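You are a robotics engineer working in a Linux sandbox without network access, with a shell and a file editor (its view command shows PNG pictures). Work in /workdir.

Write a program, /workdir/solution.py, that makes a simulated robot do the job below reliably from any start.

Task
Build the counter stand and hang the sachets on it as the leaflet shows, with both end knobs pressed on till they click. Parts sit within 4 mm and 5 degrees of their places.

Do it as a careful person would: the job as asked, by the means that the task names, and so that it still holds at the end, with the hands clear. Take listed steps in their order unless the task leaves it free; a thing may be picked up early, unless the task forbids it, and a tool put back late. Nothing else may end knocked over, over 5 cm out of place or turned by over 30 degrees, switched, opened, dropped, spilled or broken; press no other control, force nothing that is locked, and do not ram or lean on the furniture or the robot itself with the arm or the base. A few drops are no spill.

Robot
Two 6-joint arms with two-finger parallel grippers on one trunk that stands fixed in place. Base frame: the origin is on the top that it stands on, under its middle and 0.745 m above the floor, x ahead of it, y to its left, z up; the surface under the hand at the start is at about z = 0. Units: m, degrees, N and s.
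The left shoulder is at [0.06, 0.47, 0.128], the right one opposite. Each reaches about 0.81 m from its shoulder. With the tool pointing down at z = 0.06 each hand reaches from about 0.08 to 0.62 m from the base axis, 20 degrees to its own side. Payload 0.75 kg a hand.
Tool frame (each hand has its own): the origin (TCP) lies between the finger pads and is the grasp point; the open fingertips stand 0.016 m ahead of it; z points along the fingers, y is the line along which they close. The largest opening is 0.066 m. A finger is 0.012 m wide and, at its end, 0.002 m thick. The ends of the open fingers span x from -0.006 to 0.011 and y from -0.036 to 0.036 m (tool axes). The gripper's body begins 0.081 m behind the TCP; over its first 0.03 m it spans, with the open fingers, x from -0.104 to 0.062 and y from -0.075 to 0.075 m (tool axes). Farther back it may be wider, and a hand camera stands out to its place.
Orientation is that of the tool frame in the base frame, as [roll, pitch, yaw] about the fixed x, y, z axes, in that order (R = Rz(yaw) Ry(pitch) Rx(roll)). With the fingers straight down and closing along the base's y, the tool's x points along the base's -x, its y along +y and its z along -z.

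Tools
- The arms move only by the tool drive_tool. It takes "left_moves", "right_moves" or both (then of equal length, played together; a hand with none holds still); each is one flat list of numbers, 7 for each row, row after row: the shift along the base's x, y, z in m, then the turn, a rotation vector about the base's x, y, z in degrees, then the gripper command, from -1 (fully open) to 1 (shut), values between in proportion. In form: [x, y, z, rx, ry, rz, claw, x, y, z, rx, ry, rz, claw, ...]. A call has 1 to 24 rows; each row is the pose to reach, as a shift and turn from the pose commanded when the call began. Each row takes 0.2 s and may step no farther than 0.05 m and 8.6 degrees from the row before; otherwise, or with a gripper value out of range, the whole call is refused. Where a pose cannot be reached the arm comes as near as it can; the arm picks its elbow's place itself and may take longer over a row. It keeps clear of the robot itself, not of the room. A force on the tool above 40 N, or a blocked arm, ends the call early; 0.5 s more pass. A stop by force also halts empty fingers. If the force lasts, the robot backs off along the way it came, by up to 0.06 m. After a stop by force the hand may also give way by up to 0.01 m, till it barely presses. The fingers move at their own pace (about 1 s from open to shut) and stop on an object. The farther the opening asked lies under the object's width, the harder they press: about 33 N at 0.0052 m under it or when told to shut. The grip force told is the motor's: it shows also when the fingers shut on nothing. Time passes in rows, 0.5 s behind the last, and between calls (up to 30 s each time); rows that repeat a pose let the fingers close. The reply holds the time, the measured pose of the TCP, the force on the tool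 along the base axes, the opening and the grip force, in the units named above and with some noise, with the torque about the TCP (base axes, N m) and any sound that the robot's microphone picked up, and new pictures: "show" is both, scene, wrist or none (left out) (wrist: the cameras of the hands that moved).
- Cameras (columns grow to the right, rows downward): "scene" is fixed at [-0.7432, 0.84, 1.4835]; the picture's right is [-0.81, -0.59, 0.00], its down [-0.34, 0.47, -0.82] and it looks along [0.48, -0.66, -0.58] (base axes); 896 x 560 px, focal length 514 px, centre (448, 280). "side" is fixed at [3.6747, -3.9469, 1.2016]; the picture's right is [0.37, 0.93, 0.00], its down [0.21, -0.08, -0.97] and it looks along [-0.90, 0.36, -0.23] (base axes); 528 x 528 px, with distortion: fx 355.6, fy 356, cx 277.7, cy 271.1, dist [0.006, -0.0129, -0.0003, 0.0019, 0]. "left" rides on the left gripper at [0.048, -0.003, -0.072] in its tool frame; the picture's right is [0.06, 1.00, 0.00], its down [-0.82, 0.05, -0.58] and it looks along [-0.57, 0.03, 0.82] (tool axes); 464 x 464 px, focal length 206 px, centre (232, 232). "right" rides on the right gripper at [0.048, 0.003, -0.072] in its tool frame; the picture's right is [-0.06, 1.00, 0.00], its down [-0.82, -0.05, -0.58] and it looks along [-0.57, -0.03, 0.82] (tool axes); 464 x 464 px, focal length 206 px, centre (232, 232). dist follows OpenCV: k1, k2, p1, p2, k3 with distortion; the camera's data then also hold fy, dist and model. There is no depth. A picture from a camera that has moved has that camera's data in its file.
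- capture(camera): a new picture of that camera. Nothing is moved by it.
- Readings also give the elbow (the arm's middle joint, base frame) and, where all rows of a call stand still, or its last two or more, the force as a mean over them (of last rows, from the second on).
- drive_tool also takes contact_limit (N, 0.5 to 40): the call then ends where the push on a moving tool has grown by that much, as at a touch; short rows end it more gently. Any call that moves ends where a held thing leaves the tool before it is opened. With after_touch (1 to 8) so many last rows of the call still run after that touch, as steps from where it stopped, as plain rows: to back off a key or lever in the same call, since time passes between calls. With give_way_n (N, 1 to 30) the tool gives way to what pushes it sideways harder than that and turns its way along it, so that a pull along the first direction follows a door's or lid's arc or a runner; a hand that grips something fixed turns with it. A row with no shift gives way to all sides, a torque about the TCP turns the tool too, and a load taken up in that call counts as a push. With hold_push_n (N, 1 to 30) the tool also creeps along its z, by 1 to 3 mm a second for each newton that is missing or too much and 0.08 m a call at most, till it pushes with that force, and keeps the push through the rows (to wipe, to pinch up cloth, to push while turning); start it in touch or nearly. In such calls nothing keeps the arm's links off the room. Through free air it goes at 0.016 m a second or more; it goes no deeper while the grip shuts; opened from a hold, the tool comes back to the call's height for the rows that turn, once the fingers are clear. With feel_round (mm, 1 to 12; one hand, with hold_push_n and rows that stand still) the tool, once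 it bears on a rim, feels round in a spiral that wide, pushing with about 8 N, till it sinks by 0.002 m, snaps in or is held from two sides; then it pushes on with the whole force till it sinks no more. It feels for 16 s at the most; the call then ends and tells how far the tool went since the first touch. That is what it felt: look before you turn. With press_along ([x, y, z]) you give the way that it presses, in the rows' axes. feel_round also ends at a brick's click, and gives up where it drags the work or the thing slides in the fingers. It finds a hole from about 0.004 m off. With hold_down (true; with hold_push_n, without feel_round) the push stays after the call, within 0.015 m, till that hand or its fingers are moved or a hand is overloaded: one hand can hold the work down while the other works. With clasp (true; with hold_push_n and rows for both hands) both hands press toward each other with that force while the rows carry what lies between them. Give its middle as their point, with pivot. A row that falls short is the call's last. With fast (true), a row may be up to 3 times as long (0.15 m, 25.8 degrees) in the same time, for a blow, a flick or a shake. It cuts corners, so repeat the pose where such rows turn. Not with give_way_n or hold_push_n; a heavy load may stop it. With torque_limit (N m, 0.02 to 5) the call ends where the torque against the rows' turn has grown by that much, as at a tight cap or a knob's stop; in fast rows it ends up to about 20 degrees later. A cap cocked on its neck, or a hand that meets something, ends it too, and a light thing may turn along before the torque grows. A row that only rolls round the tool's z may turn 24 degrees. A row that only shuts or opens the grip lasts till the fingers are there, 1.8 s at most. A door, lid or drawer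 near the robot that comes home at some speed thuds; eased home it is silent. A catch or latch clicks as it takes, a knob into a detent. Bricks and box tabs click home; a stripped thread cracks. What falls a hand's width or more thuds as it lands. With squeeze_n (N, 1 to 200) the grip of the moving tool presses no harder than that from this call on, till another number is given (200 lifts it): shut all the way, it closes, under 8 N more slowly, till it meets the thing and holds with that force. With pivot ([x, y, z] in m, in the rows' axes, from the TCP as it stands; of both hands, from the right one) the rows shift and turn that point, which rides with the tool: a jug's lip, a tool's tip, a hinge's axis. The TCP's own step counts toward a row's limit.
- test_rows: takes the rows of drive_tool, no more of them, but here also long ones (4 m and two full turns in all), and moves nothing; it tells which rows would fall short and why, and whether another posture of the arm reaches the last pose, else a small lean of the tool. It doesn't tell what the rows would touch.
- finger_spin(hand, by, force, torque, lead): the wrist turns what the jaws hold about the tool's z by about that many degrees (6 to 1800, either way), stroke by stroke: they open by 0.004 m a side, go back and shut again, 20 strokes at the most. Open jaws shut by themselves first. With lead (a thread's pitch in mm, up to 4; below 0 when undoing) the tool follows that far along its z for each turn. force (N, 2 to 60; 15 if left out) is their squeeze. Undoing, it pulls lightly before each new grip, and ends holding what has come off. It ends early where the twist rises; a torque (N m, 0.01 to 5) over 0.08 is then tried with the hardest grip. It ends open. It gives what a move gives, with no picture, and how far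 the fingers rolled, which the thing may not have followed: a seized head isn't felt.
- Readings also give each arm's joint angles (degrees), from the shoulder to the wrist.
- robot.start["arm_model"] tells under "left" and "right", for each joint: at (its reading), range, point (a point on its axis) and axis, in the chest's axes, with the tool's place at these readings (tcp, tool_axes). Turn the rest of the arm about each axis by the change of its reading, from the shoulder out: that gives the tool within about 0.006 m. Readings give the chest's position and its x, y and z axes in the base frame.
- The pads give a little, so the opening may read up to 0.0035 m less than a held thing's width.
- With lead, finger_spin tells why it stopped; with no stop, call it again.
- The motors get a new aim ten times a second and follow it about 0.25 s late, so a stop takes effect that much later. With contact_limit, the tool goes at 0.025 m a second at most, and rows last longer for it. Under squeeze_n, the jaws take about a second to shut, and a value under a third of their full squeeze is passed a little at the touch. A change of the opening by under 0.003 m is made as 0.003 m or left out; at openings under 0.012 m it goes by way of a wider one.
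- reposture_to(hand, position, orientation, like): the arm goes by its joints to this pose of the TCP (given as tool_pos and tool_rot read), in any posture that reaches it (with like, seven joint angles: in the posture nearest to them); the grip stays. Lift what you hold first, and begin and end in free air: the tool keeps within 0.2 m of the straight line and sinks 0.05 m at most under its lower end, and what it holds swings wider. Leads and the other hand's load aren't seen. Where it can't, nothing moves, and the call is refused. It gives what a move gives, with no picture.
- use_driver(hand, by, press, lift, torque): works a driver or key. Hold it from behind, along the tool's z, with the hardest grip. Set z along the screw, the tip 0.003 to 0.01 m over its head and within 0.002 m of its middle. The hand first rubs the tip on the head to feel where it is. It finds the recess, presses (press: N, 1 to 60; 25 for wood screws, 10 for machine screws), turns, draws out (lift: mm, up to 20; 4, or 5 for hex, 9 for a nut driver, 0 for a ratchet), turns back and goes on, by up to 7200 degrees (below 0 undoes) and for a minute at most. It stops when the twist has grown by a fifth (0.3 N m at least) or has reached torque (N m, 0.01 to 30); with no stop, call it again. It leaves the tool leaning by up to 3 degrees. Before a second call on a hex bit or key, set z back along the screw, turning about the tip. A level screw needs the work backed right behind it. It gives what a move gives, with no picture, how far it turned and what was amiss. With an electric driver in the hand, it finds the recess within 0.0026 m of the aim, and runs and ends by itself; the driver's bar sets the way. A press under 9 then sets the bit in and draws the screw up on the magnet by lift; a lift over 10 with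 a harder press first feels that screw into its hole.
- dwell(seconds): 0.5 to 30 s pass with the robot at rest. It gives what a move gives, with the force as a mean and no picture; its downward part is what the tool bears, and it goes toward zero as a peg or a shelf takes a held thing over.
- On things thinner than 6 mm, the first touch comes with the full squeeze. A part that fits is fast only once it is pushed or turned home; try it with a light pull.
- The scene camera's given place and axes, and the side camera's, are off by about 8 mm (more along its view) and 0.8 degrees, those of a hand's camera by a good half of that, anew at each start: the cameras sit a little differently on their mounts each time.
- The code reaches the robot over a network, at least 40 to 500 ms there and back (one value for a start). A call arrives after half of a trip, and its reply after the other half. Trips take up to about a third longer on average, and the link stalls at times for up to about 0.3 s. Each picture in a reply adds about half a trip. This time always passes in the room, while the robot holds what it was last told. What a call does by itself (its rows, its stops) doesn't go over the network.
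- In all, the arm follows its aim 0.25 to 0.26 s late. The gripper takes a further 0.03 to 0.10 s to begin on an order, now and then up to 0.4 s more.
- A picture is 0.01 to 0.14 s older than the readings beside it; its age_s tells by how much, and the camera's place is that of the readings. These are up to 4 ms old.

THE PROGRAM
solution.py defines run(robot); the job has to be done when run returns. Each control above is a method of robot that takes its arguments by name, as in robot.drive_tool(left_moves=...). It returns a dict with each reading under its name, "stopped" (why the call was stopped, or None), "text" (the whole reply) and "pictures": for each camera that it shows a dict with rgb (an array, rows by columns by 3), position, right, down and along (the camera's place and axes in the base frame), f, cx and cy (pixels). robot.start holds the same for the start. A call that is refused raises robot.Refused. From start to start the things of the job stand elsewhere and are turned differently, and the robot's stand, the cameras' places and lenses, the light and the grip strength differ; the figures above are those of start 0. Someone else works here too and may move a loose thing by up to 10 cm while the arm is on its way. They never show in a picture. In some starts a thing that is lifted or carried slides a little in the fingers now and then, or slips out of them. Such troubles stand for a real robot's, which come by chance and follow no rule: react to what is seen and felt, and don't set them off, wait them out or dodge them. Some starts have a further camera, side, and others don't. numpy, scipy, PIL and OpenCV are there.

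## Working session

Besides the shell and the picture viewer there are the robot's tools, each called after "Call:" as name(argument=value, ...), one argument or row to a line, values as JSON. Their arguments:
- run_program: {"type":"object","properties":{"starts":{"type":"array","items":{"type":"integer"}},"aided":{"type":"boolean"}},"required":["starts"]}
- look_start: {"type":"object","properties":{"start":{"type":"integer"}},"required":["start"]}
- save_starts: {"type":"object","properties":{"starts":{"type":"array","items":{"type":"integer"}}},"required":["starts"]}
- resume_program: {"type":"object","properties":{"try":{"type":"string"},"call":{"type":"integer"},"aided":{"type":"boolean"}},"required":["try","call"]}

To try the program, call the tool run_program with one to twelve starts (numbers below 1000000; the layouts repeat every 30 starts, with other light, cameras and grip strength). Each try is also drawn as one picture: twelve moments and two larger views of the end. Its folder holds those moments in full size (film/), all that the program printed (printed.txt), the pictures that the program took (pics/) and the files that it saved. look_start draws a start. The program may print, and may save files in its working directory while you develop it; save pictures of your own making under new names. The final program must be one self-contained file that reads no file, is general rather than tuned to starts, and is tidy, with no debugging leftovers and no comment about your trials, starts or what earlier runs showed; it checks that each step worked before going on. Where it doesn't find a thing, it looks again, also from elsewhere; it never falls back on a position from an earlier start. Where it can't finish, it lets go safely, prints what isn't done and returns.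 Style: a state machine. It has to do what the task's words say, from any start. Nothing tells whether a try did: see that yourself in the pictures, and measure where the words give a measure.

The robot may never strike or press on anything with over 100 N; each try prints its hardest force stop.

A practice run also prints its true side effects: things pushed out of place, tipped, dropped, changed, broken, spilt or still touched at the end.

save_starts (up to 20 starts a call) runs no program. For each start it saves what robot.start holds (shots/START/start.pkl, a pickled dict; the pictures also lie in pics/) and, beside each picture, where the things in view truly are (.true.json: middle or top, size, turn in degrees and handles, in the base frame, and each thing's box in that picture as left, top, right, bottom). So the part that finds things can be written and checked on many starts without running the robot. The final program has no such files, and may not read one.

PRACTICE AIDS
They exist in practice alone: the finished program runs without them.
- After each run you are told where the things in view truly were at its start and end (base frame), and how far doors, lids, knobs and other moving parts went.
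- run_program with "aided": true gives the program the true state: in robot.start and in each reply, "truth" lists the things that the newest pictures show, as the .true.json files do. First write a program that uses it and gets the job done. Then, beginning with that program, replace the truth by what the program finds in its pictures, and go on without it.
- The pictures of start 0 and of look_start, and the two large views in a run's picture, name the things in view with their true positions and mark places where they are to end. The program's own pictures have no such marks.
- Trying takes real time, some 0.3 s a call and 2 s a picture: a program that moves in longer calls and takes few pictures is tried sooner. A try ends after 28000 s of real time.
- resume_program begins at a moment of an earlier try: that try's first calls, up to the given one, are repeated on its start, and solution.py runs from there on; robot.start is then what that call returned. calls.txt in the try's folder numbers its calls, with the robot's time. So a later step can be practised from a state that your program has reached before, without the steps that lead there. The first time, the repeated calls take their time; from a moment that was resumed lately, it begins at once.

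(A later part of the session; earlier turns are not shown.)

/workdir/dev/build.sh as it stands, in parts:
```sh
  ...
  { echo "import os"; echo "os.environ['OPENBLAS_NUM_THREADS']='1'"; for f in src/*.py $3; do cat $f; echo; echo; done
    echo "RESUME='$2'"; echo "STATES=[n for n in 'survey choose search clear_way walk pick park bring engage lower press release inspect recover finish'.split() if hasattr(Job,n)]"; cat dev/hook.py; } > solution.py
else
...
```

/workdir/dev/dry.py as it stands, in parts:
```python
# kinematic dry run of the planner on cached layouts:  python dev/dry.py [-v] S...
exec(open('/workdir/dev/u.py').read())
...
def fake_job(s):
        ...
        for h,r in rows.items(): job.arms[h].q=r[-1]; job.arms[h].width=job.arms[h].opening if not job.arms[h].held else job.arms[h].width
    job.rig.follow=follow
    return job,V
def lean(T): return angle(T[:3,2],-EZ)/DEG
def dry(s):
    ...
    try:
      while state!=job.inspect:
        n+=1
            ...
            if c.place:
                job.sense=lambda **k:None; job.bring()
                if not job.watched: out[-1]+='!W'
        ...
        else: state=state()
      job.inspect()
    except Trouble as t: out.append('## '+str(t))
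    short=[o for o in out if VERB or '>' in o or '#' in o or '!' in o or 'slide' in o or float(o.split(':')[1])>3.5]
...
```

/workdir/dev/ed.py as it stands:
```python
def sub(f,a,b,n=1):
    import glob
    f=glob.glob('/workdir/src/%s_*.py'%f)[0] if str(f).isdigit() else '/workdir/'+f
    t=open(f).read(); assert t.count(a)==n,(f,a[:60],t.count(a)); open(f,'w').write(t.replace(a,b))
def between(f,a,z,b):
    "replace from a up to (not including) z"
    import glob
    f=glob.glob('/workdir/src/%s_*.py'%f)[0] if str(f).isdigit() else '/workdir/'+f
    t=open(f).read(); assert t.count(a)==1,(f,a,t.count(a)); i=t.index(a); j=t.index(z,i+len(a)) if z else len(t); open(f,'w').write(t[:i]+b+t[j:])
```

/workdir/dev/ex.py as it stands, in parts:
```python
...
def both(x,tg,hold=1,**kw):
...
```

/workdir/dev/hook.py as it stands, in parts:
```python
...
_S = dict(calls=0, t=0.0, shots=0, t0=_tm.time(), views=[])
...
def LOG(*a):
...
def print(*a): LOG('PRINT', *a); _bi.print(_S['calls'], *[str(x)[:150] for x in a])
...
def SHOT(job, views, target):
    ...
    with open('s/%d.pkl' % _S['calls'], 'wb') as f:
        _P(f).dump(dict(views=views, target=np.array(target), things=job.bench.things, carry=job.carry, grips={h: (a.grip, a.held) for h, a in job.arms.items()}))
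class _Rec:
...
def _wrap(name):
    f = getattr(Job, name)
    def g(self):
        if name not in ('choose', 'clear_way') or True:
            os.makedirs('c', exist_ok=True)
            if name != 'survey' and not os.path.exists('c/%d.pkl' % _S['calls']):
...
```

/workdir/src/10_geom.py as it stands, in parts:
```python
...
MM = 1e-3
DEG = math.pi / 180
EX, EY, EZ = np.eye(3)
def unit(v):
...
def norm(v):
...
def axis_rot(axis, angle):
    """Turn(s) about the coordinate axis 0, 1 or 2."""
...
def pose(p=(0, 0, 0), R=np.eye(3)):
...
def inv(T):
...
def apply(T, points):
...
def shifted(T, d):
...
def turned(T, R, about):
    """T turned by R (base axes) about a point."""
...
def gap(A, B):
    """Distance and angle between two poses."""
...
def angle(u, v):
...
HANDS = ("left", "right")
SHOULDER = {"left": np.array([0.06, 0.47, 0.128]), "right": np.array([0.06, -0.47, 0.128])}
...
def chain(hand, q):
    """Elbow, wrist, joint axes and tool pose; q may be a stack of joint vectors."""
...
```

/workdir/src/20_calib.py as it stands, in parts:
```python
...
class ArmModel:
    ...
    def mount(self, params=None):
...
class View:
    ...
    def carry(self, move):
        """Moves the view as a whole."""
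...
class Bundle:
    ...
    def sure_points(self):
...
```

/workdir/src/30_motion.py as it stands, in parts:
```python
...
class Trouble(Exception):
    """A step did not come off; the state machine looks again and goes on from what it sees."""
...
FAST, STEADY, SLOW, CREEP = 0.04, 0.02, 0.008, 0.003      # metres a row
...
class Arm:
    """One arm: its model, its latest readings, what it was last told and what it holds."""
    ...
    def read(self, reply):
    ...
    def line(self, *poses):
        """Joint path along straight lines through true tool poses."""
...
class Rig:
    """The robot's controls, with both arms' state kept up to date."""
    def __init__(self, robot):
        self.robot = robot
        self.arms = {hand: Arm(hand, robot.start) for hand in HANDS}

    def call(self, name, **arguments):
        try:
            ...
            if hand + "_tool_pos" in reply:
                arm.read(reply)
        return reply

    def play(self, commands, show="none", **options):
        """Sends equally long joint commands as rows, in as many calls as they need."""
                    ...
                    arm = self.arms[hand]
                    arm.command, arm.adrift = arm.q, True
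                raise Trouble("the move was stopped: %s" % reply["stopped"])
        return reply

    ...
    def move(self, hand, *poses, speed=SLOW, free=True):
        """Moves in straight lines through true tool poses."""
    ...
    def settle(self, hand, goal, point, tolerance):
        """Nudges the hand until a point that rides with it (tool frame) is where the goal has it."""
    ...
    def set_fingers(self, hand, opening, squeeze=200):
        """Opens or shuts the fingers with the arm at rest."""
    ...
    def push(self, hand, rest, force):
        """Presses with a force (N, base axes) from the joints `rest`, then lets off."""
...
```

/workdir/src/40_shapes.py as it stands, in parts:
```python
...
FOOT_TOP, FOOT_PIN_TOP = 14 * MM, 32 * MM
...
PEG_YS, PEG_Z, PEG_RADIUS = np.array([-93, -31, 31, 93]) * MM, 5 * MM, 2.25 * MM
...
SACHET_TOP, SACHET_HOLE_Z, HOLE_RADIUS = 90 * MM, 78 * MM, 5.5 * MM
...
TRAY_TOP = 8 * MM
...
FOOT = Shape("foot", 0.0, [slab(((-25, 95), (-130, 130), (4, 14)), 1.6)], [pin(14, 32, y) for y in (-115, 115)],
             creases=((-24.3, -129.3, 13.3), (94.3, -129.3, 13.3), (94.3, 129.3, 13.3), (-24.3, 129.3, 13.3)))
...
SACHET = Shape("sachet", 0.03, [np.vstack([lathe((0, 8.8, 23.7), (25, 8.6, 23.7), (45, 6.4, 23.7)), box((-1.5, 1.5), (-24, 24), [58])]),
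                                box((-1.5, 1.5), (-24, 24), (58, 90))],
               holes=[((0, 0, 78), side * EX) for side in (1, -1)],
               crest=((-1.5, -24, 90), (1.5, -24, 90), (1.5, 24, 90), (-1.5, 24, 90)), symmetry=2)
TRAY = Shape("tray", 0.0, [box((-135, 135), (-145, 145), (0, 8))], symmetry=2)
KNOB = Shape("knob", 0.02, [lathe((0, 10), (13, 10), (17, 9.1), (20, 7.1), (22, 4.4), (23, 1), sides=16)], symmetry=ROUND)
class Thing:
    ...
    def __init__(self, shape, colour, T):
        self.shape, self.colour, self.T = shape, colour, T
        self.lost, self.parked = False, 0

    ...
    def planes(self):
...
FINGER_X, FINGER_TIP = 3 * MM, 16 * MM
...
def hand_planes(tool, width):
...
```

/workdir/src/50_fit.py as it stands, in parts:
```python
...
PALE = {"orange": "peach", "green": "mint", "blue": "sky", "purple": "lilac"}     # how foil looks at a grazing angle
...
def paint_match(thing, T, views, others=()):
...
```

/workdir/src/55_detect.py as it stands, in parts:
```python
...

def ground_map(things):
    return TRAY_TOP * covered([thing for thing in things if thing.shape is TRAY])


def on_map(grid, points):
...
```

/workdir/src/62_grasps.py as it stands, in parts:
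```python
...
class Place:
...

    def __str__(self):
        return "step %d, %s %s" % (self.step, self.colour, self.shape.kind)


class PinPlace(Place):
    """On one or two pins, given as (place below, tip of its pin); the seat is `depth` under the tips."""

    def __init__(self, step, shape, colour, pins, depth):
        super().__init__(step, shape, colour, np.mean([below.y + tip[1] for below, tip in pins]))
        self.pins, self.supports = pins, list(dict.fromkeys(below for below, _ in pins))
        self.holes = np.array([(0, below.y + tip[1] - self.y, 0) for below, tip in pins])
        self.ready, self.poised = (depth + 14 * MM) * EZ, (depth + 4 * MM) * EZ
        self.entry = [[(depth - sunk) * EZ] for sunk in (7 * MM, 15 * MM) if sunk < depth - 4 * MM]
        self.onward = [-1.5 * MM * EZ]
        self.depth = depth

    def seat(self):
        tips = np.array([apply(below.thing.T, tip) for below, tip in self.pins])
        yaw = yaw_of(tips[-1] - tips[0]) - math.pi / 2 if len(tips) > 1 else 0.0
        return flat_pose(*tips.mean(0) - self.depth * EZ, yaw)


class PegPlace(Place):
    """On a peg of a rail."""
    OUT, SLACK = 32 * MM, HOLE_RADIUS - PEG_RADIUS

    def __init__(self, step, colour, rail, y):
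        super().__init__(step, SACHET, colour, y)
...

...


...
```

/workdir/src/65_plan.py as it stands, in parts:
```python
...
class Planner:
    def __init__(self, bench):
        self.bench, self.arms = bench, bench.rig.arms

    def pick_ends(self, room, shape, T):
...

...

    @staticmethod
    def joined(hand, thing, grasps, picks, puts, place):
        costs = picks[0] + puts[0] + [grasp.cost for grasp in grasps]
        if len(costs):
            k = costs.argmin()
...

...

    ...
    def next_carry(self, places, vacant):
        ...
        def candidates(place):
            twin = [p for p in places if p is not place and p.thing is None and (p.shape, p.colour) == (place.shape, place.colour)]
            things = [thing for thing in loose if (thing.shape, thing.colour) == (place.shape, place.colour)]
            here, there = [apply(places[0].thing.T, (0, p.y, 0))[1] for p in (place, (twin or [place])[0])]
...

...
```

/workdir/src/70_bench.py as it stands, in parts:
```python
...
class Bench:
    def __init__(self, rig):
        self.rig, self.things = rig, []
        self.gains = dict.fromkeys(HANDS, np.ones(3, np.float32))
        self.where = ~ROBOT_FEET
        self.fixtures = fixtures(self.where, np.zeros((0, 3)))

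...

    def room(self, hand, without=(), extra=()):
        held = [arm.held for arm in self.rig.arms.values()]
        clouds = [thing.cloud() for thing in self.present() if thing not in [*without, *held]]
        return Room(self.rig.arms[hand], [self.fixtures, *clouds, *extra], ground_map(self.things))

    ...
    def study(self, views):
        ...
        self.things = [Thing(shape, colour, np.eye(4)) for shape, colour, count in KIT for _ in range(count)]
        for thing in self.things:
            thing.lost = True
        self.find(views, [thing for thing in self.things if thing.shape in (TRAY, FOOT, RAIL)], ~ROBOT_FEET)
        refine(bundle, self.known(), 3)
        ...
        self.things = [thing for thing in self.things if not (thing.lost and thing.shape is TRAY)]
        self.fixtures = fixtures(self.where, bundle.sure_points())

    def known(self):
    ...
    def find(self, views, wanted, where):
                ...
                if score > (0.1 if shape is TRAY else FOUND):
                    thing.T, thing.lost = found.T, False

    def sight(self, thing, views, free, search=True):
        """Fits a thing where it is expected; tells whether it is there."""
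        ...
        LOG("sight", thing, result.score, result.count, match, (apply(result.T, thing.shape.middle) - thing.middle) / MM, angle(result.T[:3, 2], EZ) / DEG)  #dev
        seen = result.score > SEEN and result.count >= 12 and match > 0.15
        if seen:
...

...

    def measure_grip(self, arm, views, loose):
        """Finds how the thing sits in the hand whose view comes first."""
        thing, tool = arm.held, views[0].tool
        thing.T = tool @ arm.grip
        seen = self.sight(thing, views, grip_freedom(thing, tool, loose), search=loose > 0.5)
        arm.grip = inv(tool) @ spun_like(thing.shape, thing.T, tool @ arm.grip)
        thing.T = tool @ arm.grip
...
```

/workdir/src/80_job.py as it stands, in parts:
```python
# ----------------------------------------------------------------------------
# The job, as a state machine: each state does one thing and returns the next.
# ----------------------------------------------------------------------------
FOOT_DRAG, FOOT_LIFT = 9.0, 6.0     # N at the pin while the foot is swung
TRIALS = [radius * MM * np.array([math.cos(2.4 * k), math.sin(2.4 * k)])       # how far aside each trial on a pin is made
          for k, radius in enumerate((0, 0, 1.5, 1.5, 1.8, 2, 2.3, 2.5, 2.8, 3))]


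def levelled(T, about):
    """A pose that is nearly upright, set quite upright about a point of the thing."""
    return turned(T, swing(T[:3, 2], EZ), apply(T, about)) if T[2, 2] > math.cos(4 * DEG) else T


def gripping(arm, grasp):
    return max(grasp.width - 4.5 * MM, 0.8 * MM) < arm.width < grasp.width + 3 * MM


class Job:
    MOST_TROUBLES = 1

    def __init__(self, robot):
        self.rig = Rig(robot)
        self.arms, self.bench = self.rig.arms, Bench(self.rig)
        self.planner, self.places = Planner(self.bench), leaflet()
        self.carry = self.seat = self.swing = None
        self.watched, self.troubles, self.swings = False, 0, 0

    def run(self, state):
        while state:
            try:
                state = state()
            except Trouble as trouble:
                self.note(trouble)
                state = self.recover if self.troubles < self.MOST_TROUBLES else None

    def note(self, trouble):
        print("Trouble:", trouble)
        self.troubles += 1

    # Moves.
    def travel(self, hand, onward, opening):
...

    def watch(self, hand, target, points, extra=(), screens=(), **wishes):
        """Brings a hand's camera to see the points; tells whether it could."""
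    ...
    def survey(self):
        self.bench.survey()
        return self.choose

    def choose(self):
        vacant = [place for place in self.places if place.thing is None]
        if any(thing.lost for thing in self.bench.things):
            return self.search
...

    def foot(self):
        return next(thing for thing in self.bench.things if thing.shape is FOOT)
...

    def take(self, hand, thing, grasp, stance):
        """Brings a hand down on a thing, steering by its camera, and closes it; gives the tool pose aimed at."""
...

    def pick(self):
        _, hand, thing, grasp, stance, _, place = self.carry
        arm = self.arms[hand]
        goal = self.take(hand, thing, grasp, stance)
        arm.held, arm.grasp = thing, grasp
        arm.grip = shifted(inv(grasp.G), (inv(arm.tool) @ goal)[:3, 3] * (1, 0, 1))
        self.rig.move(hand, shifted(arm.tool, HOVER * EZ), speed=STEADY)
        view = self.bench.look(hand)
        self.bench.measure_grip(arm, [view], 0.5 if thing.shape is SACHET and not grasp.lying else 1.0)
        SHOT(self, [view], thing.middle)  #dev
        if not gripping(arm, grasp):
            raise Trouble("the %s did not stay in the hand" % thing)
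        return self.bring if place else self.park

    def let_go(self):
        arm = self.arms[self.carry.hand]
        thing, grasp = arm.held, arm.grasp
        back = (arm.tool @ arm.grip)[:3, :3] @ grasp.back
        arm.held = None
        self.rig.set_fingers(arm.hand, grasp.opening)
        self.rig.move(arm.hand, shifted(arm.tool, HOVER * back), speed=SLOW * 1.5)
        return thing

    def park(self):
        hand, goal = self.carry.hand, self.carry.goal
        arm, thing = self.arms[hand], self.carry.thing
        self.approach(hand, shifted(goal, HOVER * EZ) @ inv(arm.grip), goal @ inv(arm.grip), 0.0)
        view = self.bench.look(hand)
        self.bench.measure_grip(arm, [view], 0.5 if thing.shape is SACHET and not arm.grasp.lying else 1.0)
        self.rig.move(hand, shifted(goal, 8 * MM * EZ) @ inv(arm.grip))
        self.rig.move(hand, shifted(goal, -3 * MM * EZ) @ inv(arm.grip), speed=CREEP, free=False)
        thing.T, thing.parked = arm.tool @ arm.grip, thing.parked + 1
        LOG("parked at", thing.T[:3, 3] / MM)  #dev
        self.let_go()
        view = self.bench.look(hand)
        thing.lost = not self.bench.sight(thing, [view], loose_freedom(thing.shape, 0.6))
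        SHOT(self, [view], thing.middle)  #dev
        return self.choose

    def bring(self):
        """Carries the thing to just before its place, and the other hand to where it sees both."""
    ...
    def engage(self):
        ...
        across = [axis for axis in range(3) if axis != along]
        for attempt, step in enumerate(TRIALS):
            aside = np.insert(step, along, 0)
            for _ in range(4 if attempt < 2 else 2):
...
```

View /workdir/v/a.png

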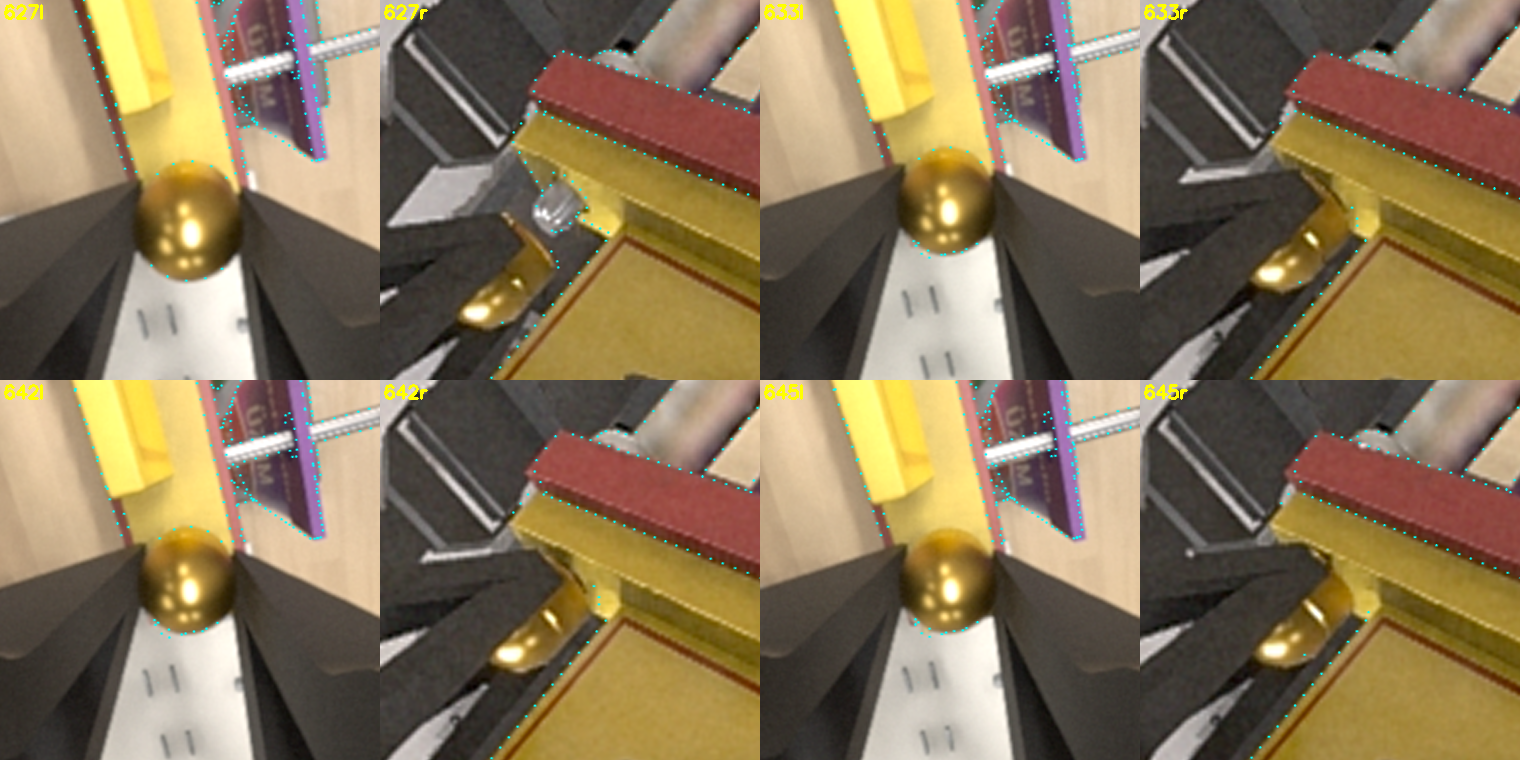

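```bash
cd /workdir
cat > /tmp/e.py <<'E'
exec(open('dev/ed.py').read())
# ---- places
sub(62,'''    def __str__(self):
        return "step %d, %s %s" % (self.step, self.colour, self.shape.kind)
''','''    def __str__(self):
        return "step %d, %s %s" % (self.step, self.colour, self.shape.kind)

    def takes(self, thing):
        return (thing.shape, thing.colour) == (self.shape, self.colour)

    def miss(self, thing, shift=np.zeros(3)):
        """How far each hole of a thing is from where a shift from the seat has it, in the seat's axes."""
        seat = self.seat()
        there = spun_like(self.shape, seat @ pose(shift), thing.T)
        return (apply(thing.T, self.holes) - apply(there, self.holes)) @ seat[:3, :3]

    def holds(self, thing):
        """Whether the thing sits here well enough."""
        seat = self.seat()
        miss, turn = np.abs(self.miss(thing)).max(0), gap(spun_like(self.shape, seat, thing.T), thing.T)[1]
        return miss[self.along] < 3.2 * MM and miss.max() < 5.5 * MM and turn < 4.2 * DEG

    def way_out(self, thing):
        """The shifts from the seat by which a thing leaves; none if it is not on the pins or the peg."""
        miss, way = self.miss(thing).mean(0), [self.ready, self.poised, *itertools.chain(*self.entry), *self.onward[:-1]]
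        near = norm(np.delete(miss, self.along)) < 14 * MM and miss[self.along] > -20 * MM and thing.upright
        return [shift for shift in way[::-1] if near and shift[self.along] > miss[self.along] - MM]
''')
sub(62,'''the seat is `depth` under the tips."""
''','''the seat is `depth` under the tips."""
    along, play = 2, 1.0 * MM       # the axis of the way in, and how well the holes are to be lined up across it
''')
sub(62,'''    OUT, SLACK = 32 * MM, HOLE_RADIUS - PEG_RADIUS
''','''    OUT, SLACK = 32 * MM, HOLE_RADIUS - PEG_RADIUS
    along, play = 0, 1.6 * MM
''')
sub(40,"self.lost, self.parked = False, 0","self.lost, self.searches, self.parked = False, 0, 0")
# ---- planner
sub(65,'''        self.bench, self.arms = bench, bench.rig.arms
''','''        self.bench, self.arms, self.failures = bench, bench.rig.arms, []
''')
sub(65,'''    @staticmethod
    def joined(hand, thing, grasps, picks, puts, place):
        costs = picks[0] + puts[0] + [grasp.cost for grasp in grasps]
''','''    def mistrust(self, hand, thing, grasp):
        """What a grasp costs the more for having failed again and again."""
        return 2 * max(sum((c.hand, c.thing) == (hand, thing) and np.allclose(c.grasp.G, grasp.G) for c in self.failures) - 1, 0)

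    def joined(self, hand, thing, grasps, picks, puts, place):
        costs = picks[0] + puts[0] + [grasp.cost + self.mistrust(hand, thing, grasp) for grasp in grasps]
''')
sub(65,"things = [thing for thing in loose if (thing.shape, thing.colour) == (place.shape, place.colour)]","things = [thing for thing in loose if place.takes(thing)]")
# ---- bench
sub(70,'''    def room(self, hand, without=(), extra=()):''','''    def room(self, hand, without=(), extra=(), floor=0.0):''')
sub(70,"[self.fixtures, *clouds, *extra], ground_map(self.things))","[self.fixtures, *clouds, *extra], np.maximum(ground_map(self.things), floor))")
sub(70,'''        self.rig, self.things = rig, []
''','''        self.rig, self.things = rig, []
        self.views = []     # of the bench since a thing was last moved
''')
sub(70,'''        self.fixtures = fixtures(self.where, bundle.sure_points())
''','''        self.fixtures, self.views = fixtures(self.where, bundle.sure_points()), views
''')
sub(70,'''                    thing.T, thing.lost = found.T, False

''','''                    thing.T, thing.lost, thing.searches = found.T, False, 0

    def review(self, views, loose):
        """Checks in new views that the loose things are where they were, and looks for those that are not."""
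        self.views, doubted = self.views[len(views) - 40:] + views, []
        for thing in loose:
            chosen = [] if thing.lost else best_views(thing, views)
            if len(chosen) > 2 and not self.sight(thing, chosen, loose_freedom(thing.shape, 0.6, 0.5)):
                doubted.append(thing)
        for thing in doubted:
            thing.lost = True
        self.find(self.views, [thing for thing in self.things if thing.lost], self.where)
        for thing in doubted:
            thing.lost = False

''')
sub(70,'''    def measure_grip(self, arm, views, loose):
        """Finds how the thing sits in the hand whose view comes first."""
        thing, tool = arm.held, views[0].tool
        thing.T = tool @ arm.grip
        seen = self.sight(thing, views, grip_freedom(thing, tool, loose), search=loose > 0.5)
''','''    def measure_grip(self, arm):
        """Looks how the thing sits in a hand; a sachet that is seen edge on shows little of that."""
        thing, view = arm.held, self.look(arm.hand)
        tool, clear = view.tool, thing.shape is not SACHET or arm.grasp.lying
        thing.T = tool @ arm.grip
        self.sight(thing, [view], grip_freedom(thing, tool, 1.0 if clear else 0.3), search=clear)
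''')
sub(70,'''        thing.T = tool @ arm.grip
        return seen''','''        thing.T = tool @ arm.grip
        SHOT(self, [view], thing.middle)  #dev''')
sub('dev/hook.py',"things=job.bench.things, carry=job.carry, grips={h: (a.grip, a.held) for h, a in job.arms.items()}","things=_S['job'].bench.things, carry=_S['job'].carry, grips={h: (a.grip, a.held) for h, a in _S['job'].arms.items()}")
sub('dev/hook.py',"    def g(self):\n","    def g(self):\n        _S['job'] = self\n")
sub(55,'''def ground_map(things):
    return TRAY_TOP * covered([thing for thing in things if thing.shape is TRAY])
''','''def ground_map(things):
    return np.maximum(*(top * covered([thing for thing in things if thing.shape is shape and not thing.lost])
                        for shape, top in ((TRAY, TRAY_TOP), (FOOT, FOOT_TOP))))
''')
E
python /tmp/e.py
python - <<'E'
t=open('/workdir/src/80_job.py').read()
i=t.index('    def foot(self):'); j=t.index('    def take(self')
footpart=t[i:j]
head='''# ----------------------------------------------------------------------------
# The job, as a state machine: each state does one thing and returns the next.
# ----------------------------------------------------------------------------
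FOOT_DRAG, FOOT_LIFT = 9.0, 6.0                 # N at the pin while the foot is swung
KNOB_PUSHES = (10, 16, 21, 25, 29, 33, 37)      # N, one after the other till the knob clicks
TRIALS = [radius * MM * np.array([math.cos(2.4 * k), math.sin(2.4 * k)])       # how far aside each trial on a pin is made
          for k, radius in enumerate((0, 0, 1.5, 1.5, 1.8, 2, 2.3, 2.5, 2.8, 3))]
SWEEP = [np.array([x, y, 0]) for x in (0.16, 0.36) for y in (-0.42, -0.22, -0.05, 0.05, 0.22, 0.42)]
TALLEST = 0.14      # of the loose things; the hands stay over it while one is lost


def levelled(T, about):
    """A pose that is nearly upright, set quite upright about a point of the thing."""
    return turned(T, swing(T[:3, 2], EZ), apply(T, about)) if T[2, 2] > math.cos(4 * DEG) else T


def gripping(arm, grasp):
    return max(grasp.width - 4.5 * MM, 0.8 * MM) < arm.width < grasp.width + 3 * MM


def clicked(reply):
    return any("snap" in line or "click" in line for line in reply["text"].splitlines() if line.startswith("heard"))


class Job:
    MOST_TROUBLES = 25

    def __init__(self, robot):
        self.rig = Rig(robot)
        self.arms, self.bench = self.rig.arms, Bench(self.rig)
        self.planner, self.places = Planner(self.bench), leaflet()
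        self.carry = self.seat = self.swing = None
        self.watched, self.unchecked, self.doubts = False, False, []
        self.troubles = self.setbacks = self.swings = self.corrections = 0

    def run(self, state):
        while state:
            try:
                state = state()
            except Trouble as trouble:
                self.note(trouble)
                state = self.recover if self.troubles < self.MOST_TROUBLES else self.finish

    def note(self, trouble):
        print("Trouble:", trouble)
        self.troubles += 1

'''
moves=t[t.index('    # Moves.'):t.index('    def watch(')]
rest='''    def watch(self, hand, target, points, extra=(), screens=(), floor=0.0, **wishes):
        """Brings a hand's camera to see the points; tells whether it could."""
        arm, other = self.arms[hand], self.arms[other_hand(hand)]
        room = self.bench.room(hand, extra=[arm_cloud(other, other.q, other.width), *extra], floor=floor)
        for goal in self.planner.vantage(hand, target, points, room, screens, **wishes):
            route = room.route(arm.q, goal, arm.width)
            if route is not None:
                self.run_route(arm, route, arm.opening)
                return True
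        return False

    def take(self, hand, thing, grasp, stance):
        """Brings a hand down on a thing, steering by its camera, and closes it; gives the tool pose aimed at."""
        arm, rig = self.arms[hand], self.rig
        tips = apply(grasp.G, (FINGER_X, 0, FINGER_TIP - 8 * MM))
        self.bench.views = []
        self.approach(hand, shifted(stance @ grasp.G, HOVER * EZ), stance @ grasp.G, grasp.opening)
        for rise, reach in ((0.025, 1.3), (0, 0.5)):
            view = self.bench.look(hand)
            thing.T = levelled(thing.T, thing.shape.middle)
            thing.lost = not self.bench.sight(thing, [view], loose_freedom(thing.shape, reach, 0.3))
            SHOT(self, [view], apply(thing.T, tips))  #dev
            if thing.lost:
                raise Trouble("the %s is not where it was" % thing)
            thing.T = spun_like(thing.shape, thing.T, stance)
            goal = shifted(levelled(thing.T, tips) @ grasp.G, rise * EZ)
            rig.move(hand, shifted(goal, (arm.tool[2, 3] - goal[2, 3]) * 0.7 * EZ), goal)
        rig.settle(hand, goal, np.zeros(3), 1.2 * MM)
        rig.set_fingers(hand, 0.0, grasp.squeeze)
        LOG("grip", arm.width / MM, grasp.width / MM, (arm.tool[:3, 3] - goal[:3, 3]) / MM)  #dev
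        if not gripping(arm, grasp):
            thing.lost = True
            rig.set_fingers(hand, grasp.opening)
            rig.move(hand, shifted(arm.tool, HOVER * EZ))
            raise Trouble("the fingers did not close on the %s" % thing)
        return goal

    def draw_off(self):
        """Takes the held thing off the pins or the peg, if it is on them; tells whether it was."""
        arm, place = self.arms[self.carry.hand], self.carry.place
        arm.held.T = arm.tool @ arm.grip
        way = place.way_out(arm.held) if place else []
        if way:
            here = place.miss(arm.held).mean(0) * (1, 0, 1) * (1 if place.along == 0 else EZ)
            self.rig.move(arm.hand, *[shifted(arm.tool, place.seat()[:3, :3] @ (shift - here)) for shift in way], speed=CREEP, free=False)
        return bool(way)

    def let_go(self):
        arm = self.arms[self.carry.hand]
        thing, grasp = arm.held, arm.grasp
        back = (arm.tool @ arm.grip)[:3, :3] @ grasp.back
        arm.held = None
        self.rig.set_fingers(arm.hand, grasp.opening)
        self.rig.move(arm.hand, shifted(arm.tool, HOVER * back), speed=SLOW * 1.5)
        return thing

    # Looks.
    def stand(self):
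        return [place.thing for place in self.places if place.thing and place.shape not in (SACHET, KNOB)]

    def vacant(self):
        """The vacant places of the first step that is not done."""
        vacant = [place for place in self.places if place.thing is None]
        return [place for place in vacant if place.step == vacant[0].step]

    def sense(self, reach=0.3):
        """Looks with both hands at the carried thing and at what is to bear it; a knob is all but hidden by the fingers."""
        hand, thing, place = self.carry.hand, self.carry.thing, self.carry.place
        target, held = apply(place.seat(), place.holes.mean(0)), self.arms[hand].held
        supports = [support.thing for support in place.supports if support.shape is not FOOT]
        for reach in (reach, 1.2, 2.5):
            views = [self.bench.look(h) for h in (hand, other_hand(hand))[:1 + self.watched]]
            seen = self.bench.align(views, self.stand(), supports + [thing] * (not held), target, reach)
            SHOT(self, views, target)  #dev
            if seen - {thing} and (thing in seen or thing.shape is KNOB):
                return
        if not seen - {thing}:
            raise Trouble("the stand is not seen where it was")
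        thing.lost = not held
        raise Trouble("the %s is not seen %s" % (thing, "in the hand" if held else "on the stand"))

    def aim(self, seat, shift):
        """The tool pose that has the held thing at a shift from its seat."""
        arm = self.arms[self.carry.hand]
        return arm.bias @ spun_like(arm.held.shape, seat @ pose(shift), arm.held.T) @ inv(arm.grip)

    def look_over(self, spots):
        """Views of the spots from high up, each from another side than those before."""
        views = []
        for k, spot in enumerate(spots):
            hands = sorted(HANDS, key=lambda hand: norm(spot - SHOULDER[hand]) + 0.12 * (hand == HANDS[k % 2]))
            sights = [unit(spot - view.eye) for view in self.bench.views + views if norm((spot - view.eye)[:2]) < 0.3]
            points = spot + 0.08 * SPHERE * (1, 1, 0)
            screens = [planes for thing in self.stand() for planes in thing.planes()]
            for hand in hands:
                if self.watch(hand, spot, points, screens=screens, floor=TALLEST, unlike=sights[-4:], distance=0.3, pitch=60 * DEG):
                    views.append(self.bench.look(hand))
                    break
        return views

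    # States.
    def survey(self):
        self.bench.survey()
        return self.choose

    def choose(self):
        """Decides what is next: to look for a thing, to check the work, or to go on with the first step that is not done."""
        vacant, self.carry, self.setbacks = self.vacant(), None, 0
        if self.doubts or self.sought():
            return self.search
        if self.unchecked and all(place.shape is not SACHET for place in vacant):
            return self.inspect
        if not any(place.takes(thing) and not thing.lost for place in vacant for thing in self.bench.loose(self.places)):
            return self.finish
        if vacant[0].shape is FOOT:
            return self.clear_way
        self.carry = self.planner.next_carry(self.places, vacant)
        return self.pick

    def sought(self):
        """The lost things that are worth another search; those that are needed now are worth more."""
        return [thing for thing in self.bench.things
                if thing.lost and thing.searches < 2 + 2 * any(place.takes(thing) for place in self.vacant())]

    def search(self):
        """Looks around where things went missing or went wrong, and the next time all over the bench."""
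        bench, sought = self.bench, self.sought()
        near = self.doubts + [thing.middle for thing in sought if not thing.searches]
        spots = [point * (1, 1, 0) + 0.04 * axis_rot(2, k * math.pi / 2) @ EX for point in near[:2] for k in range(4)]
        self.doubts = []
        for thing in sought:
            thing.searches += 1
        views = self.look_over(spots or SWEEP)
        bench.review(views, bench.loose(self.places[1:] if len(self.stand()) == 1 else self.places))
        for place, thing in itertools.product(self.vacant(), sought):
            if thing.lost and place.takes(thing) and place.shape is not FOOT:
                thing.T = place.seat()
                thing.lost = not bench.sight(thing, best_views(thing, views), loose_freedom(thing.shape, 1.5, 0.5), least=0.4)
        SHOT(self, views, np.zeros(3))  #dev
        return self.choose

'''+footpart+'''    def pick(self):
        _, hand, thing, grasp, stance, _, place = self.carry
        arm = self.arms[hand]
        goal = self.take(hand, thing, grasp, stance)
        arm.held, arm.grasp = thing, grasp
        arm.grip = shifted(inv(grasp.G), (inv(arm.tool) @ goal)[:3, 3] * (1, 0, 1))
        if not self.draw_off():
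            self.rig.move(hand, shifted(arm.tool, HOVER * EZ), speed=STEADY)
        self.bench.measure_grip(arm)
        if not gripping(arm, grasp):
            raise Trouble("the %s did not stay in the hand" % thing)
        return self.bring if place else self.park

    def park(self):
        """Sets the held thing down on the bench."""
        hand, goal = self.carry.hand, self.carry.goal
        arm, thing = self.arms[hand], self.carry.thing
        self.approach(hand, shifted(goal, HOVER * EZ) @ inv(arm.grip), goal @ inv(arm.grip), 0.0)
        self.bench.measure_grip(arm)
        self.rig.move(hand, shifted(goal, 8 * MM * EZ) @ inv(arm.grip))
        self.rig.move(hand, shifted(goal, -3 * MM * EZ) @ inv(arm.grip), speed=CREEP, free=False)
        thing.T, thing.parked = arm.tool @ arm.grip, thing.parked + 1
        LOG("parked at", thing.T[:3, 3] / MM)  #dev
        thing.T[2, 3] = goal[2, 3]
        self.let_go()
        view = self.bench.look(hand)
        thing.lost = not self.bench.sight(thing, [view], loose_freedom(thing.shape, 1.0, 0.4))
        SHOT(self, [view], thing.middle)  #dev
        return self.choose

    def bring(self):
        """Carries the thing to just before its place, and the other hand to where it sees both."""
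        hand, thing, place = self.carry.hand, self.carry.thing, self.carry.place
        arm, seat = self.arms[hand], place.seat()
        final = self.carry.goal @ inv(arm.grip)
        self.approach(hand, shifted(final, seat[:3, :3] @ place.ready), final, 0.0)
        way = arm.line(arm.tool, final, shifted(final, HOVER * self.carry.goal[:3, :3] @ arm.grasp.back))
        holes = sorted(apply(seat @ pose(place.poised), place.holes), key=lambda hole: norm(hole - SHOULDER[other_hand(hand)]))
        sight = holes[0] - (arm.tool @ arm.model.mount())[:3, 3]
        before = [unit(holes[0] - self.arms[other_hand(hand)].tool[:3, 3])] * min(self.setbacks, 1)
        self.watched = self.watch(
            other_hand(hand), 0.8 * holes[0] + 0.2 * holes[-1], np.vstack([hole + 12 * MM * SPHERE for hole in holes[:1] + holes]),
            [arm_cloud(arm, way[::3], arm.grasp.opening)],
            hand_planes(arm.tool, arm.width) + [planes for other in self.bench.present() if other is not thing for planes in other.planes()],
            unlike=[unit(sight), unit(sight * (1, 1, 0)), *before])
        for arm in self.arms.values():
            arm.bias = np.eye(4)
        self.sense(1.0)
        self.sense(0.6)
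        return self.engage

    def engage(self):
        """Lines the holes up with the pins or the peg and tries them on, a little aside if they bear on the tips."""
        hand, thing, place = self.carry.hand, self.carry.thing, self.carry.place
        for attempt, step in enumerate(TRIALS):
            aside = np.insert(step, place.along, 0)
            for _ in range(4 if attempt < 2 else 2):
                self.rig.move(hand, self.aim(place.seat(), place.poised + aside))
                self.sense()
                miss = place.miss(thing, place.poised + aside)
                LOG("poised", miss / MM, angle(thing.T[:3, 2], EZ) / DEG)  #dev
                if norm(np.delete(miss, place.along, 1)).max() < place.play and np.abs(miss[:, place.along]).max() < 2.5 * MM:
                    break
            self.seat = place.seat() @ pose(aside)
            for stage in place.entry:
                self.rig.move(hand, *[self.aim(self.seat, shift) for shift in stage], speed=CREEP, free=False)
                self.sense()
                miss = place.miss(thing, stage[-1])
                LOG("entry", miss / MM, angle(thing.T[:3, 2], EZ) / DEG)  #dev
                if miss[:, place.along].max() > 3.5 * MM or norm(np.delete(miss, place.along, 1)).max() > 5 * MM:
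                    break
            else:
                return self.lower
            self.draw_off()
            self.sense(0.6)
        raise Trouble("the %s does not go on" % thing)

    def lower(self):
        """Runs the thing home."""
        hand, thing, place = self.carry.hand, self.carry.thing, self.carry.place
        way = place.onward
        for _ in range(3):
            self.rig.move(hand, *[self.aim(self.seat, shift) for shift in way], speed=CREEP, free=False)
            self.sense()
            miss = place.miss(thing)[:, place.along]
            LOG("home", place.miss(thing) / MM, angle(thing.T[:3, 2], EZ) / DEG)  #dev
            if thing.shape is KNOB:
                return self.press
            if np.abs(miss).max() < (1.2 if thing.shape is SACHET else 3) * MM:
                break
            way = [way[-1] - 0.6 * np.clip(miss.mean(), -3 * MM, 3 * MM) * np.eye(3)[place.along]]
        if miss.max() > 6 * MM:
            raise Trouble("the %s does not go home" % thing)
        return self.release

    def press(self):
        """Presses a knob harder and harder till it clicks."""
        hand = self.carry.hand
        rest = self.arms[hand].q
        for force in KNOB_PUSHES:
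            reply = self.rig.push(hand, rest, -force * EZ)
            LOG("push", force, reply[hand + "_contact_force"], (self.arms[hand].tool - self.arms[hand].model.tool(rest))[:3, 3] / MM)  #dev
            if self.rig.clicks:
                return self.release
        raise Trouble("the knob does not click")

    def release(self):
        """Lets go and checks that the thing sits in its place."""
        thing, place = self.let_go(), self.carry.place
        self.sense(1.5)
        LOG("left", place.miss(thing) / MM, gap(spun_like(thing.shape, place.seat(), thing.T), thing.T)[1] / DEG)  #dev
        if thing.shape is not KNOB and not place.holds(thing):
            self.sense(1.0)
            self.corrections += 1
            if not place.holds(thing) and (self.corrections < 8 or norm(place.miss(thing)).max() > 8 * MM):
                raise Trouble("the %s does not sit in its place" % thing)
        thing.T, place.thing = spun_like(thing.shape, thing.T, place.seat()), thing
        self.unchecked = thing.shape is SACHET or not self.vacant()
        return self.choose

    def inspect(self):
        """Looks at the front of the stand with both hands; the place of a sachet that is gone or astray is vacant again."""
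        hung = [place for place in self.places if place.thing and place.shape is SACHET]
        row = hung[-len(PEG_YS):]
        self.unchecked = False
        for hand in HANDS:
            near = sorted(row, key=lambda place: norm(place.thing.middle - SHOULDER[hand]))[:2]
            holes = np.array([apply(place.thing.T, place.holes[0]) for place in near])
            screens = [planes for thing in self.stand() for planes in thing.planes()]
            if not self.watch(hand, holes.mean(0), np.vstack([hole + 15 * MM * SPHERE for hole in holes]), screens=screens,
                              unlike=[EX], pitch=45 * DEG):
                continue
            for reach in (1.0, 0.6):
                view = self.bench.look(hand)
                seen = self.bench.align([view], self.stand(), [place.thing for place in near], holes.mean(0), reach)
                SHOT(self, [view], holes.mean(0))  #dev
            for place in near:
                LOG("inspect", place, place.thing in seen, place.miss(place.thing) / MM, gap(spun_like(SACHET, place.seat(), place.thing.T), place.thing.T)[1] / DEG)  #dev
                if place.thing not in seen or not place.holds(place.thing) and self.vacant() and self.corrections < 8:
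                    print("The %s is not in its place any more." % place.thing)
                    place.thing.lost, place.thing, self.corrections = place.thing not in seen, None, self.corrections + 1
        return self.choose

    def recover(self):
        """Goes on after a trouble: with what the hand still holds, or else from a new look at the bench."""
        carry, self.setbacks = self.carry, self.setbacks + 1
        self.planner.failures += [carry] * bool(carry)
        self.doubts, self.rig.bumps = self.doubts + self.rig.bumps, []
        arm = self.arms[carry.hand] if carry else None
        if arm and arm.held and not gripping(arm, arm.grasp):
            arm.held.T, arm.held.lost, arm.held = arm.tool @ arm.grip, True, None
            self.rig.set_fingers(arm.hand, arm.grasp.opening)
        if not (arm and arm.held):
            return self.choose
        self.draw_off()
        self.bench.measure_grip(arm)
        if self.setbacks > 1:
            self.carry = self.planner.parking(arm.held) or carry._replace(goal=carry.stance, place=None)
        return self.bring if self.carry.place else self.park

    def finish(self):
        """Sets down what is still held, takes the hands clear and tells what is not done."""
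        for hand, arm in self.arms.items():
            try:
                if arm.held:
                    self.draw_off()
                    self.carry = self.planner.parking(arm.held) or self.carry._replace(goal=self.carry.stance, place=None)
                    self.park()
                self.rest(hand)
            except Trouble as trouble:
                self.note(trouble)
        undone = [str(place) for place in self.places if place.thing is None]
        print("Not done: " + "; ".join(undone) if undone else "The stand is built.")


def run(robot):
    job = Job(robot)
    job.run(job.survey)
'''
open('/workdir/src/80_job.py','w').write(head+moves+rest)
exec(open('/workdir/dev/ed.py').read())
sub(80,'''def clicked(reply):
    return any("snap" in line or "click" in line for line in reply["text"].splitlines() if line.startswith("heard"))


''','')
sub(80,'''        for attempt, step in enumerate(TRIALS):
''','''        self.rig.clicks = 0
        for attempt, step in enumerate(TRIALS):
''')
sub(80,'''        for force in KNOB_PUSHES:
            reply = self.rig.push(hand, rest, -force * EZ)
            LOG("push", force, reply[hand + "_contact_force"], (self.arms[hand].tool - self.arms[hand].model.tool(rest))[:3, 3] / MM)  #dev
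            if self.rig.clicks:
                return self.release
        raise Trouble("the knob does not click")
''','''        for force in KNOB_PUSHES:
            if not self.rig.clicks:
                self.rig.push(hand, rest, -force * EZ)
                LOG("push", force, (self.arms[hand].tool - self.arms[hand].model.tool(rest))[:3, 3] / MM)  #dev
        if not self.rig.clicks:
            raise Trouble("the knob does not click")
        return self.release
''')
sub(80,'''            return self.choose
        self.draw_off()
''','''            return self.choose
        if arm.held.shape is KNOB and self.rig.clicks and carry.place.way_out(arm.held):
            return self.release
        self.draw_off()
''')
sub(30,'''        self.arms = {hand: Arm(hand, robot.start) for hand in HANDS}
''','''        self.arms = {hand: Arm(hand, robot.start) for hand in HANDS}
        self.clicks, self.bumps = 0, []     # how many were heard; where moves were stopped
''')
sub(30,'''                arm.read(reply)
        return reply
''','''                arm.read(reply)
        self.clicks += any("snap" in line or "click" in line for line in reply["text"].splitlines() if line.startswith("heard"))
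        return reply
''')
sub(30,'''                    arm.command, arm.adrift = arm.q, True
''','''                    arm.command, arm.adrift = arm.q, True
                    self.bumps += [] if arm.held else [arm.tool[:3, 3]]
''')
sub(70,'''    def sight(self, thing, views, free, search=True):''','''    def sight(self, thing, views, free, search=True, least=SEEN):''')
sub(70,"seen = result.score > SEEN and result.count >= 12","seen = result.score > least and result.count >= (8 if thing.shape is KNOB else 12)")
sub(70,'''        for thing in self.things:
            thing.lost = True
''','''        for thing in self.things:
            thing.lost, thing.searches = True, 1
''')
E
grep -n "heard" -r runs/022_start1/log.txt; grep -h REPLY runs/019*/log.txt | cut -c1-250 | head; sed -n '/def foot(self)/,/def pick/p' src/80_job.py | grep -n "note\|bumps"
```

```text
523:643 1040 REPLY drive_tool heard: snap
54 177 REPLY drive_tool stopped in row 24 (left hand): the held thing left the tool; the commanded pose is now the measured one
39:            self.note(trouble)
```

```bash
cd /workdir; cat > /tmp/e.py <<'E'
exec(open('dev/ed.py').read())
sub(80,'''            self.note(trouble)
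        foot.T = path''','''            self.note(trouble)
            rig.bumps = []
        foot.T = path''')
sub(80,'''        if arm and arm.held and not gripping(arm, arm.grasp):
            arm.held.T, arm.held.lost, arm.held = arm.tool @ arm.grip, True, None
            self.rig.set_fingers(arm.hand, arm.grasp.opening)
''','''        if arm and arm.held and not gripping(arm, arm.grasp):
            arm.held.T, arm.held.lost, arm.held = arm.tool @ arm.grip, True, None
        for empty in self.arms.values():
            if not empty.held and empty.opening == 0:
                self.rig.set_fingers(empty.hand, empty.width + 15 * MM)
''')
sub(80,'''least=0.4)
''','''least=0.4)
                if not thing.lost and place.holds(thing) and place.shape is not KNOB:
                    place.thing = thing
''')
sub(80,"if thing.lost and place.takes(thing) and place.shape is not FOOT:","if thing.lost and place.takes(thing) and place.shape is not FOOT and not place.thing:")
sub(80,'''                if place.thing not in seen or not place.holds(place.thing) and self.vacant() and self.corrections < 8:
                    print("The %s is not in its place any more." % place.thing)
                    place.thing.lost, place.thing, self.corrections = place.thing not in seen, None, self.corrections + 1
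''','''                thing = place.thing
                thing.lost = thing not in seen and paint_match(thing, thing.T, [view], self.bench.present()) < 0.15
                if thing.lost or not place.holds(thing) and self.vacant() and self.corrections < 8:
                    print("The %s is not in its place any more." % thing)
                    place.thing, self.corrections = None, self.corrections + 1
''')
sub('dev/dry.py',"while state!=job.inspect:","while state!=job.finish:")
sub('dev/dry.py',"      job.inspect()\n","      [job.rest(h) for h in HANDS]\n      if job.vacant(): raise Trouble('undone %s'%job.vacant()[0])\n")
sub('dev/dry.py',"job.sense=lambda **k:None","job.sense=lambda *k:None")
sub('dev/dry.py',"    job.rig.follow=follow\n","    job.rig.follow=follow; job.sought=lambda:[]\n")
sub('dev/hook.py',"def run(robot):","Job.MOST_TROUBLES = 7\ndef run(robot):")
E
python /tmp/e.py; (for i in 0 1 2 3 4 5 6 7 8 9 10 11 12 13 14 15 16 17 18 19 20 21 22 23 24 25 26 27 28 29; do echo $i; done | xargs -P2 -n1 python dev/dry.py > /tmp/dry.txt 2>&1 &) ; sleep 570; sort -n -s /tmp/dry.txt | sed 's/slide[lr]([^)]*) //g' | cut -c1-250
```

```text
0 n21 321s cpu26 Ls_>(8,10):0.6 Rs_>(8,-14):1.8 Rk>(12,-31):0.2 ## no way was found to do step 8, yellow header
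1 n24 389s cpu29 Rs_>(11,-22):1.4 Ls>(10,-11):3.6 Lk>(12,-13):2.5 Rk>(12,9):2.3
2 n7 50s cpu11 Rs>(18,-35):0.1 Rp>(12,-31):0.0 ## no way was found to do step 2, black post
3 n5 29s cpu6 Ls_>(17,21):0.8 Rs>(16,-24):0.0 ## the left hand finds no clear way back
4 n24 372s cpu34 Rp>(7,-23):0.0 Ls_>(7,20):0.3 Rs_>(7,-8):4.2 Rs_>(10,-14):4.7 Rh>(40,0):2.1 ## no clear way was found for the right hand
5 n14 214s cpu16 Rs>(16,-31):0.0 Ls>(7,-14):3.4 ## no way was found to do step 5, chrome post
6 n28 410s cpu33 Rp>(16,-34):0.0 Rs>(12,-27):0.1 Rh>(42,-11):0.1 Ls>(7,-18):3.6 Lk>(10,-21):3.1
7 n23 385s cpu39 Rp_>(8,10):0.3 Rh>(13,-21):1.5 Ls_>(7,13):5.2 Rk>(12,13):2.3 Lk_:4.3
8 n21 340s cpu37 Rh>(14,-23):1.5 Ls>(7,-7):3.3 Ls_>(10,10):4.0 ## no clear way was found for the right hand
9 n24 400s cpu36 Lp>(12,17):0.0 Rh>(12,-21):0.9 Ls>(10,-2):3.3 Lk>(13,-14):2.6 Rk>(12,8):2.4
10 n20 337s cpu25 Rh>(38,7):1.0
11 n16 214s cpu22 Rp_>(8,-17):0.3 Lp_>(16,14):0.5 Rs_>(7,-15):3.6 Rh>(38,-14):0.3 ## no clear way was found for the right hand
12 n24 368s cpu33 Lp_>(7,9):0.5 Rh>(42,-9):0.2 Ls>(8,-15):3.5 Lk>(10,-17):2.8
13 n22 342s cpu21 Ls_>(8,10):2.3 Rs_>(16,-24):0.7 Rh>(42,-3):2.5 Ls_>(12,7):4.1 ## no way was found to do step 8, yellow header
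14 n22 360s cpu18 Ls_>(10,4):3.6 Rh>(17,-27):0.6 Lk>(15,-19):3.0
15 n25 400s cpu27 Rs_>(11,13):1.9 Rs_>(8,-9):3.9 Rh>(40,-14):0.1 Ls>(8,-17):3.5 Ls_>(8,4):3.7 Ls_>(10,4):7.1
16 n31 456s cpu44 Lp>(11,5):0.0 Lp_>(8,-18):0.3 Lp_>(17,10):5.5 Ls_>(11,-6):3.1 Rs_>(12,-17):3.5 Rh>(42,-7):1.7 Rs_>(9,-19):6.8 Lk>(12,-21):3.3 Rk_>(11,0):3.1
17 n25 402s cpu22 Rp_>(8,-11):0.4 Rh>(13,-21):1.5 Ls>(10,-2):3.5 Lk>(12,-12):2.4 Rk>(12,10):2.2
18 n17 240s cpu16 Lr>(31,51):1.5 Rh>(42,-8):0.3 Ls>(9,-7):3.9 ## no clear way was found for the left hand
19 n24 407s cpu25 Ls_>(11,19):0.4 Rh>(13,-23):1.4 Lk>(12,-13):2.4 Rk>(12,10):2.3
20 n26 402s cpu32 Rs_>(12,-15):0.9 Lp>(17,16):0.0 Rh>(42,-1):2.0 Ls>(9,-15):3.9 Lk>(12,-17):2.8
21 n25 414s cpu27 Lp_>(10,6):0.3 Rh>(18,-28):0.4 Ls_>(9,4):3.1 Ls_>(12,7):7.1 Rk>(14,12):2.3 Lk>(14,-9):2.4
22 n23 399s cpu27 Rp_>(17,-32):0.5 Ls_>(17,13):0.6 Rh>(42,-6):1.4
23 n16 201s cpu23 Rk_>(16,-30):1.2 Ls_>(12,7):4.8 ## no clear way was found for the left hand
24 n24 376s cpu22 Rh>(42,-6):1.7 Ls>(10,-17):3.6 Lk>(12,-19):3.1
25 n15 191s cpu24 Rh>(14,-13):1.2 Rr>(10,15):2.9 ## no clear way was found for the right hand
26 n15 200s cpu18 Lp>(16,24):0.0 Rs_>(7,-13):3.6 Rr>(11,-17):5.3 ## no clear way was found for the right hand
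27 n11 129s cpu18 Ls_>(8,15):3.6 ## no clear way was found for the left hand
28 n24 386s cpu29 Rs_>(11,-25):0.6 Ls_>(8,6):0.5 Rh>(44,-5):1.2 Lk>(12,-18):2.9
29 n21 329s cpu31 Rh>(42,-7):0.5 Ls>(9,-14):3.5 ## no clear way was found for the right hand
```

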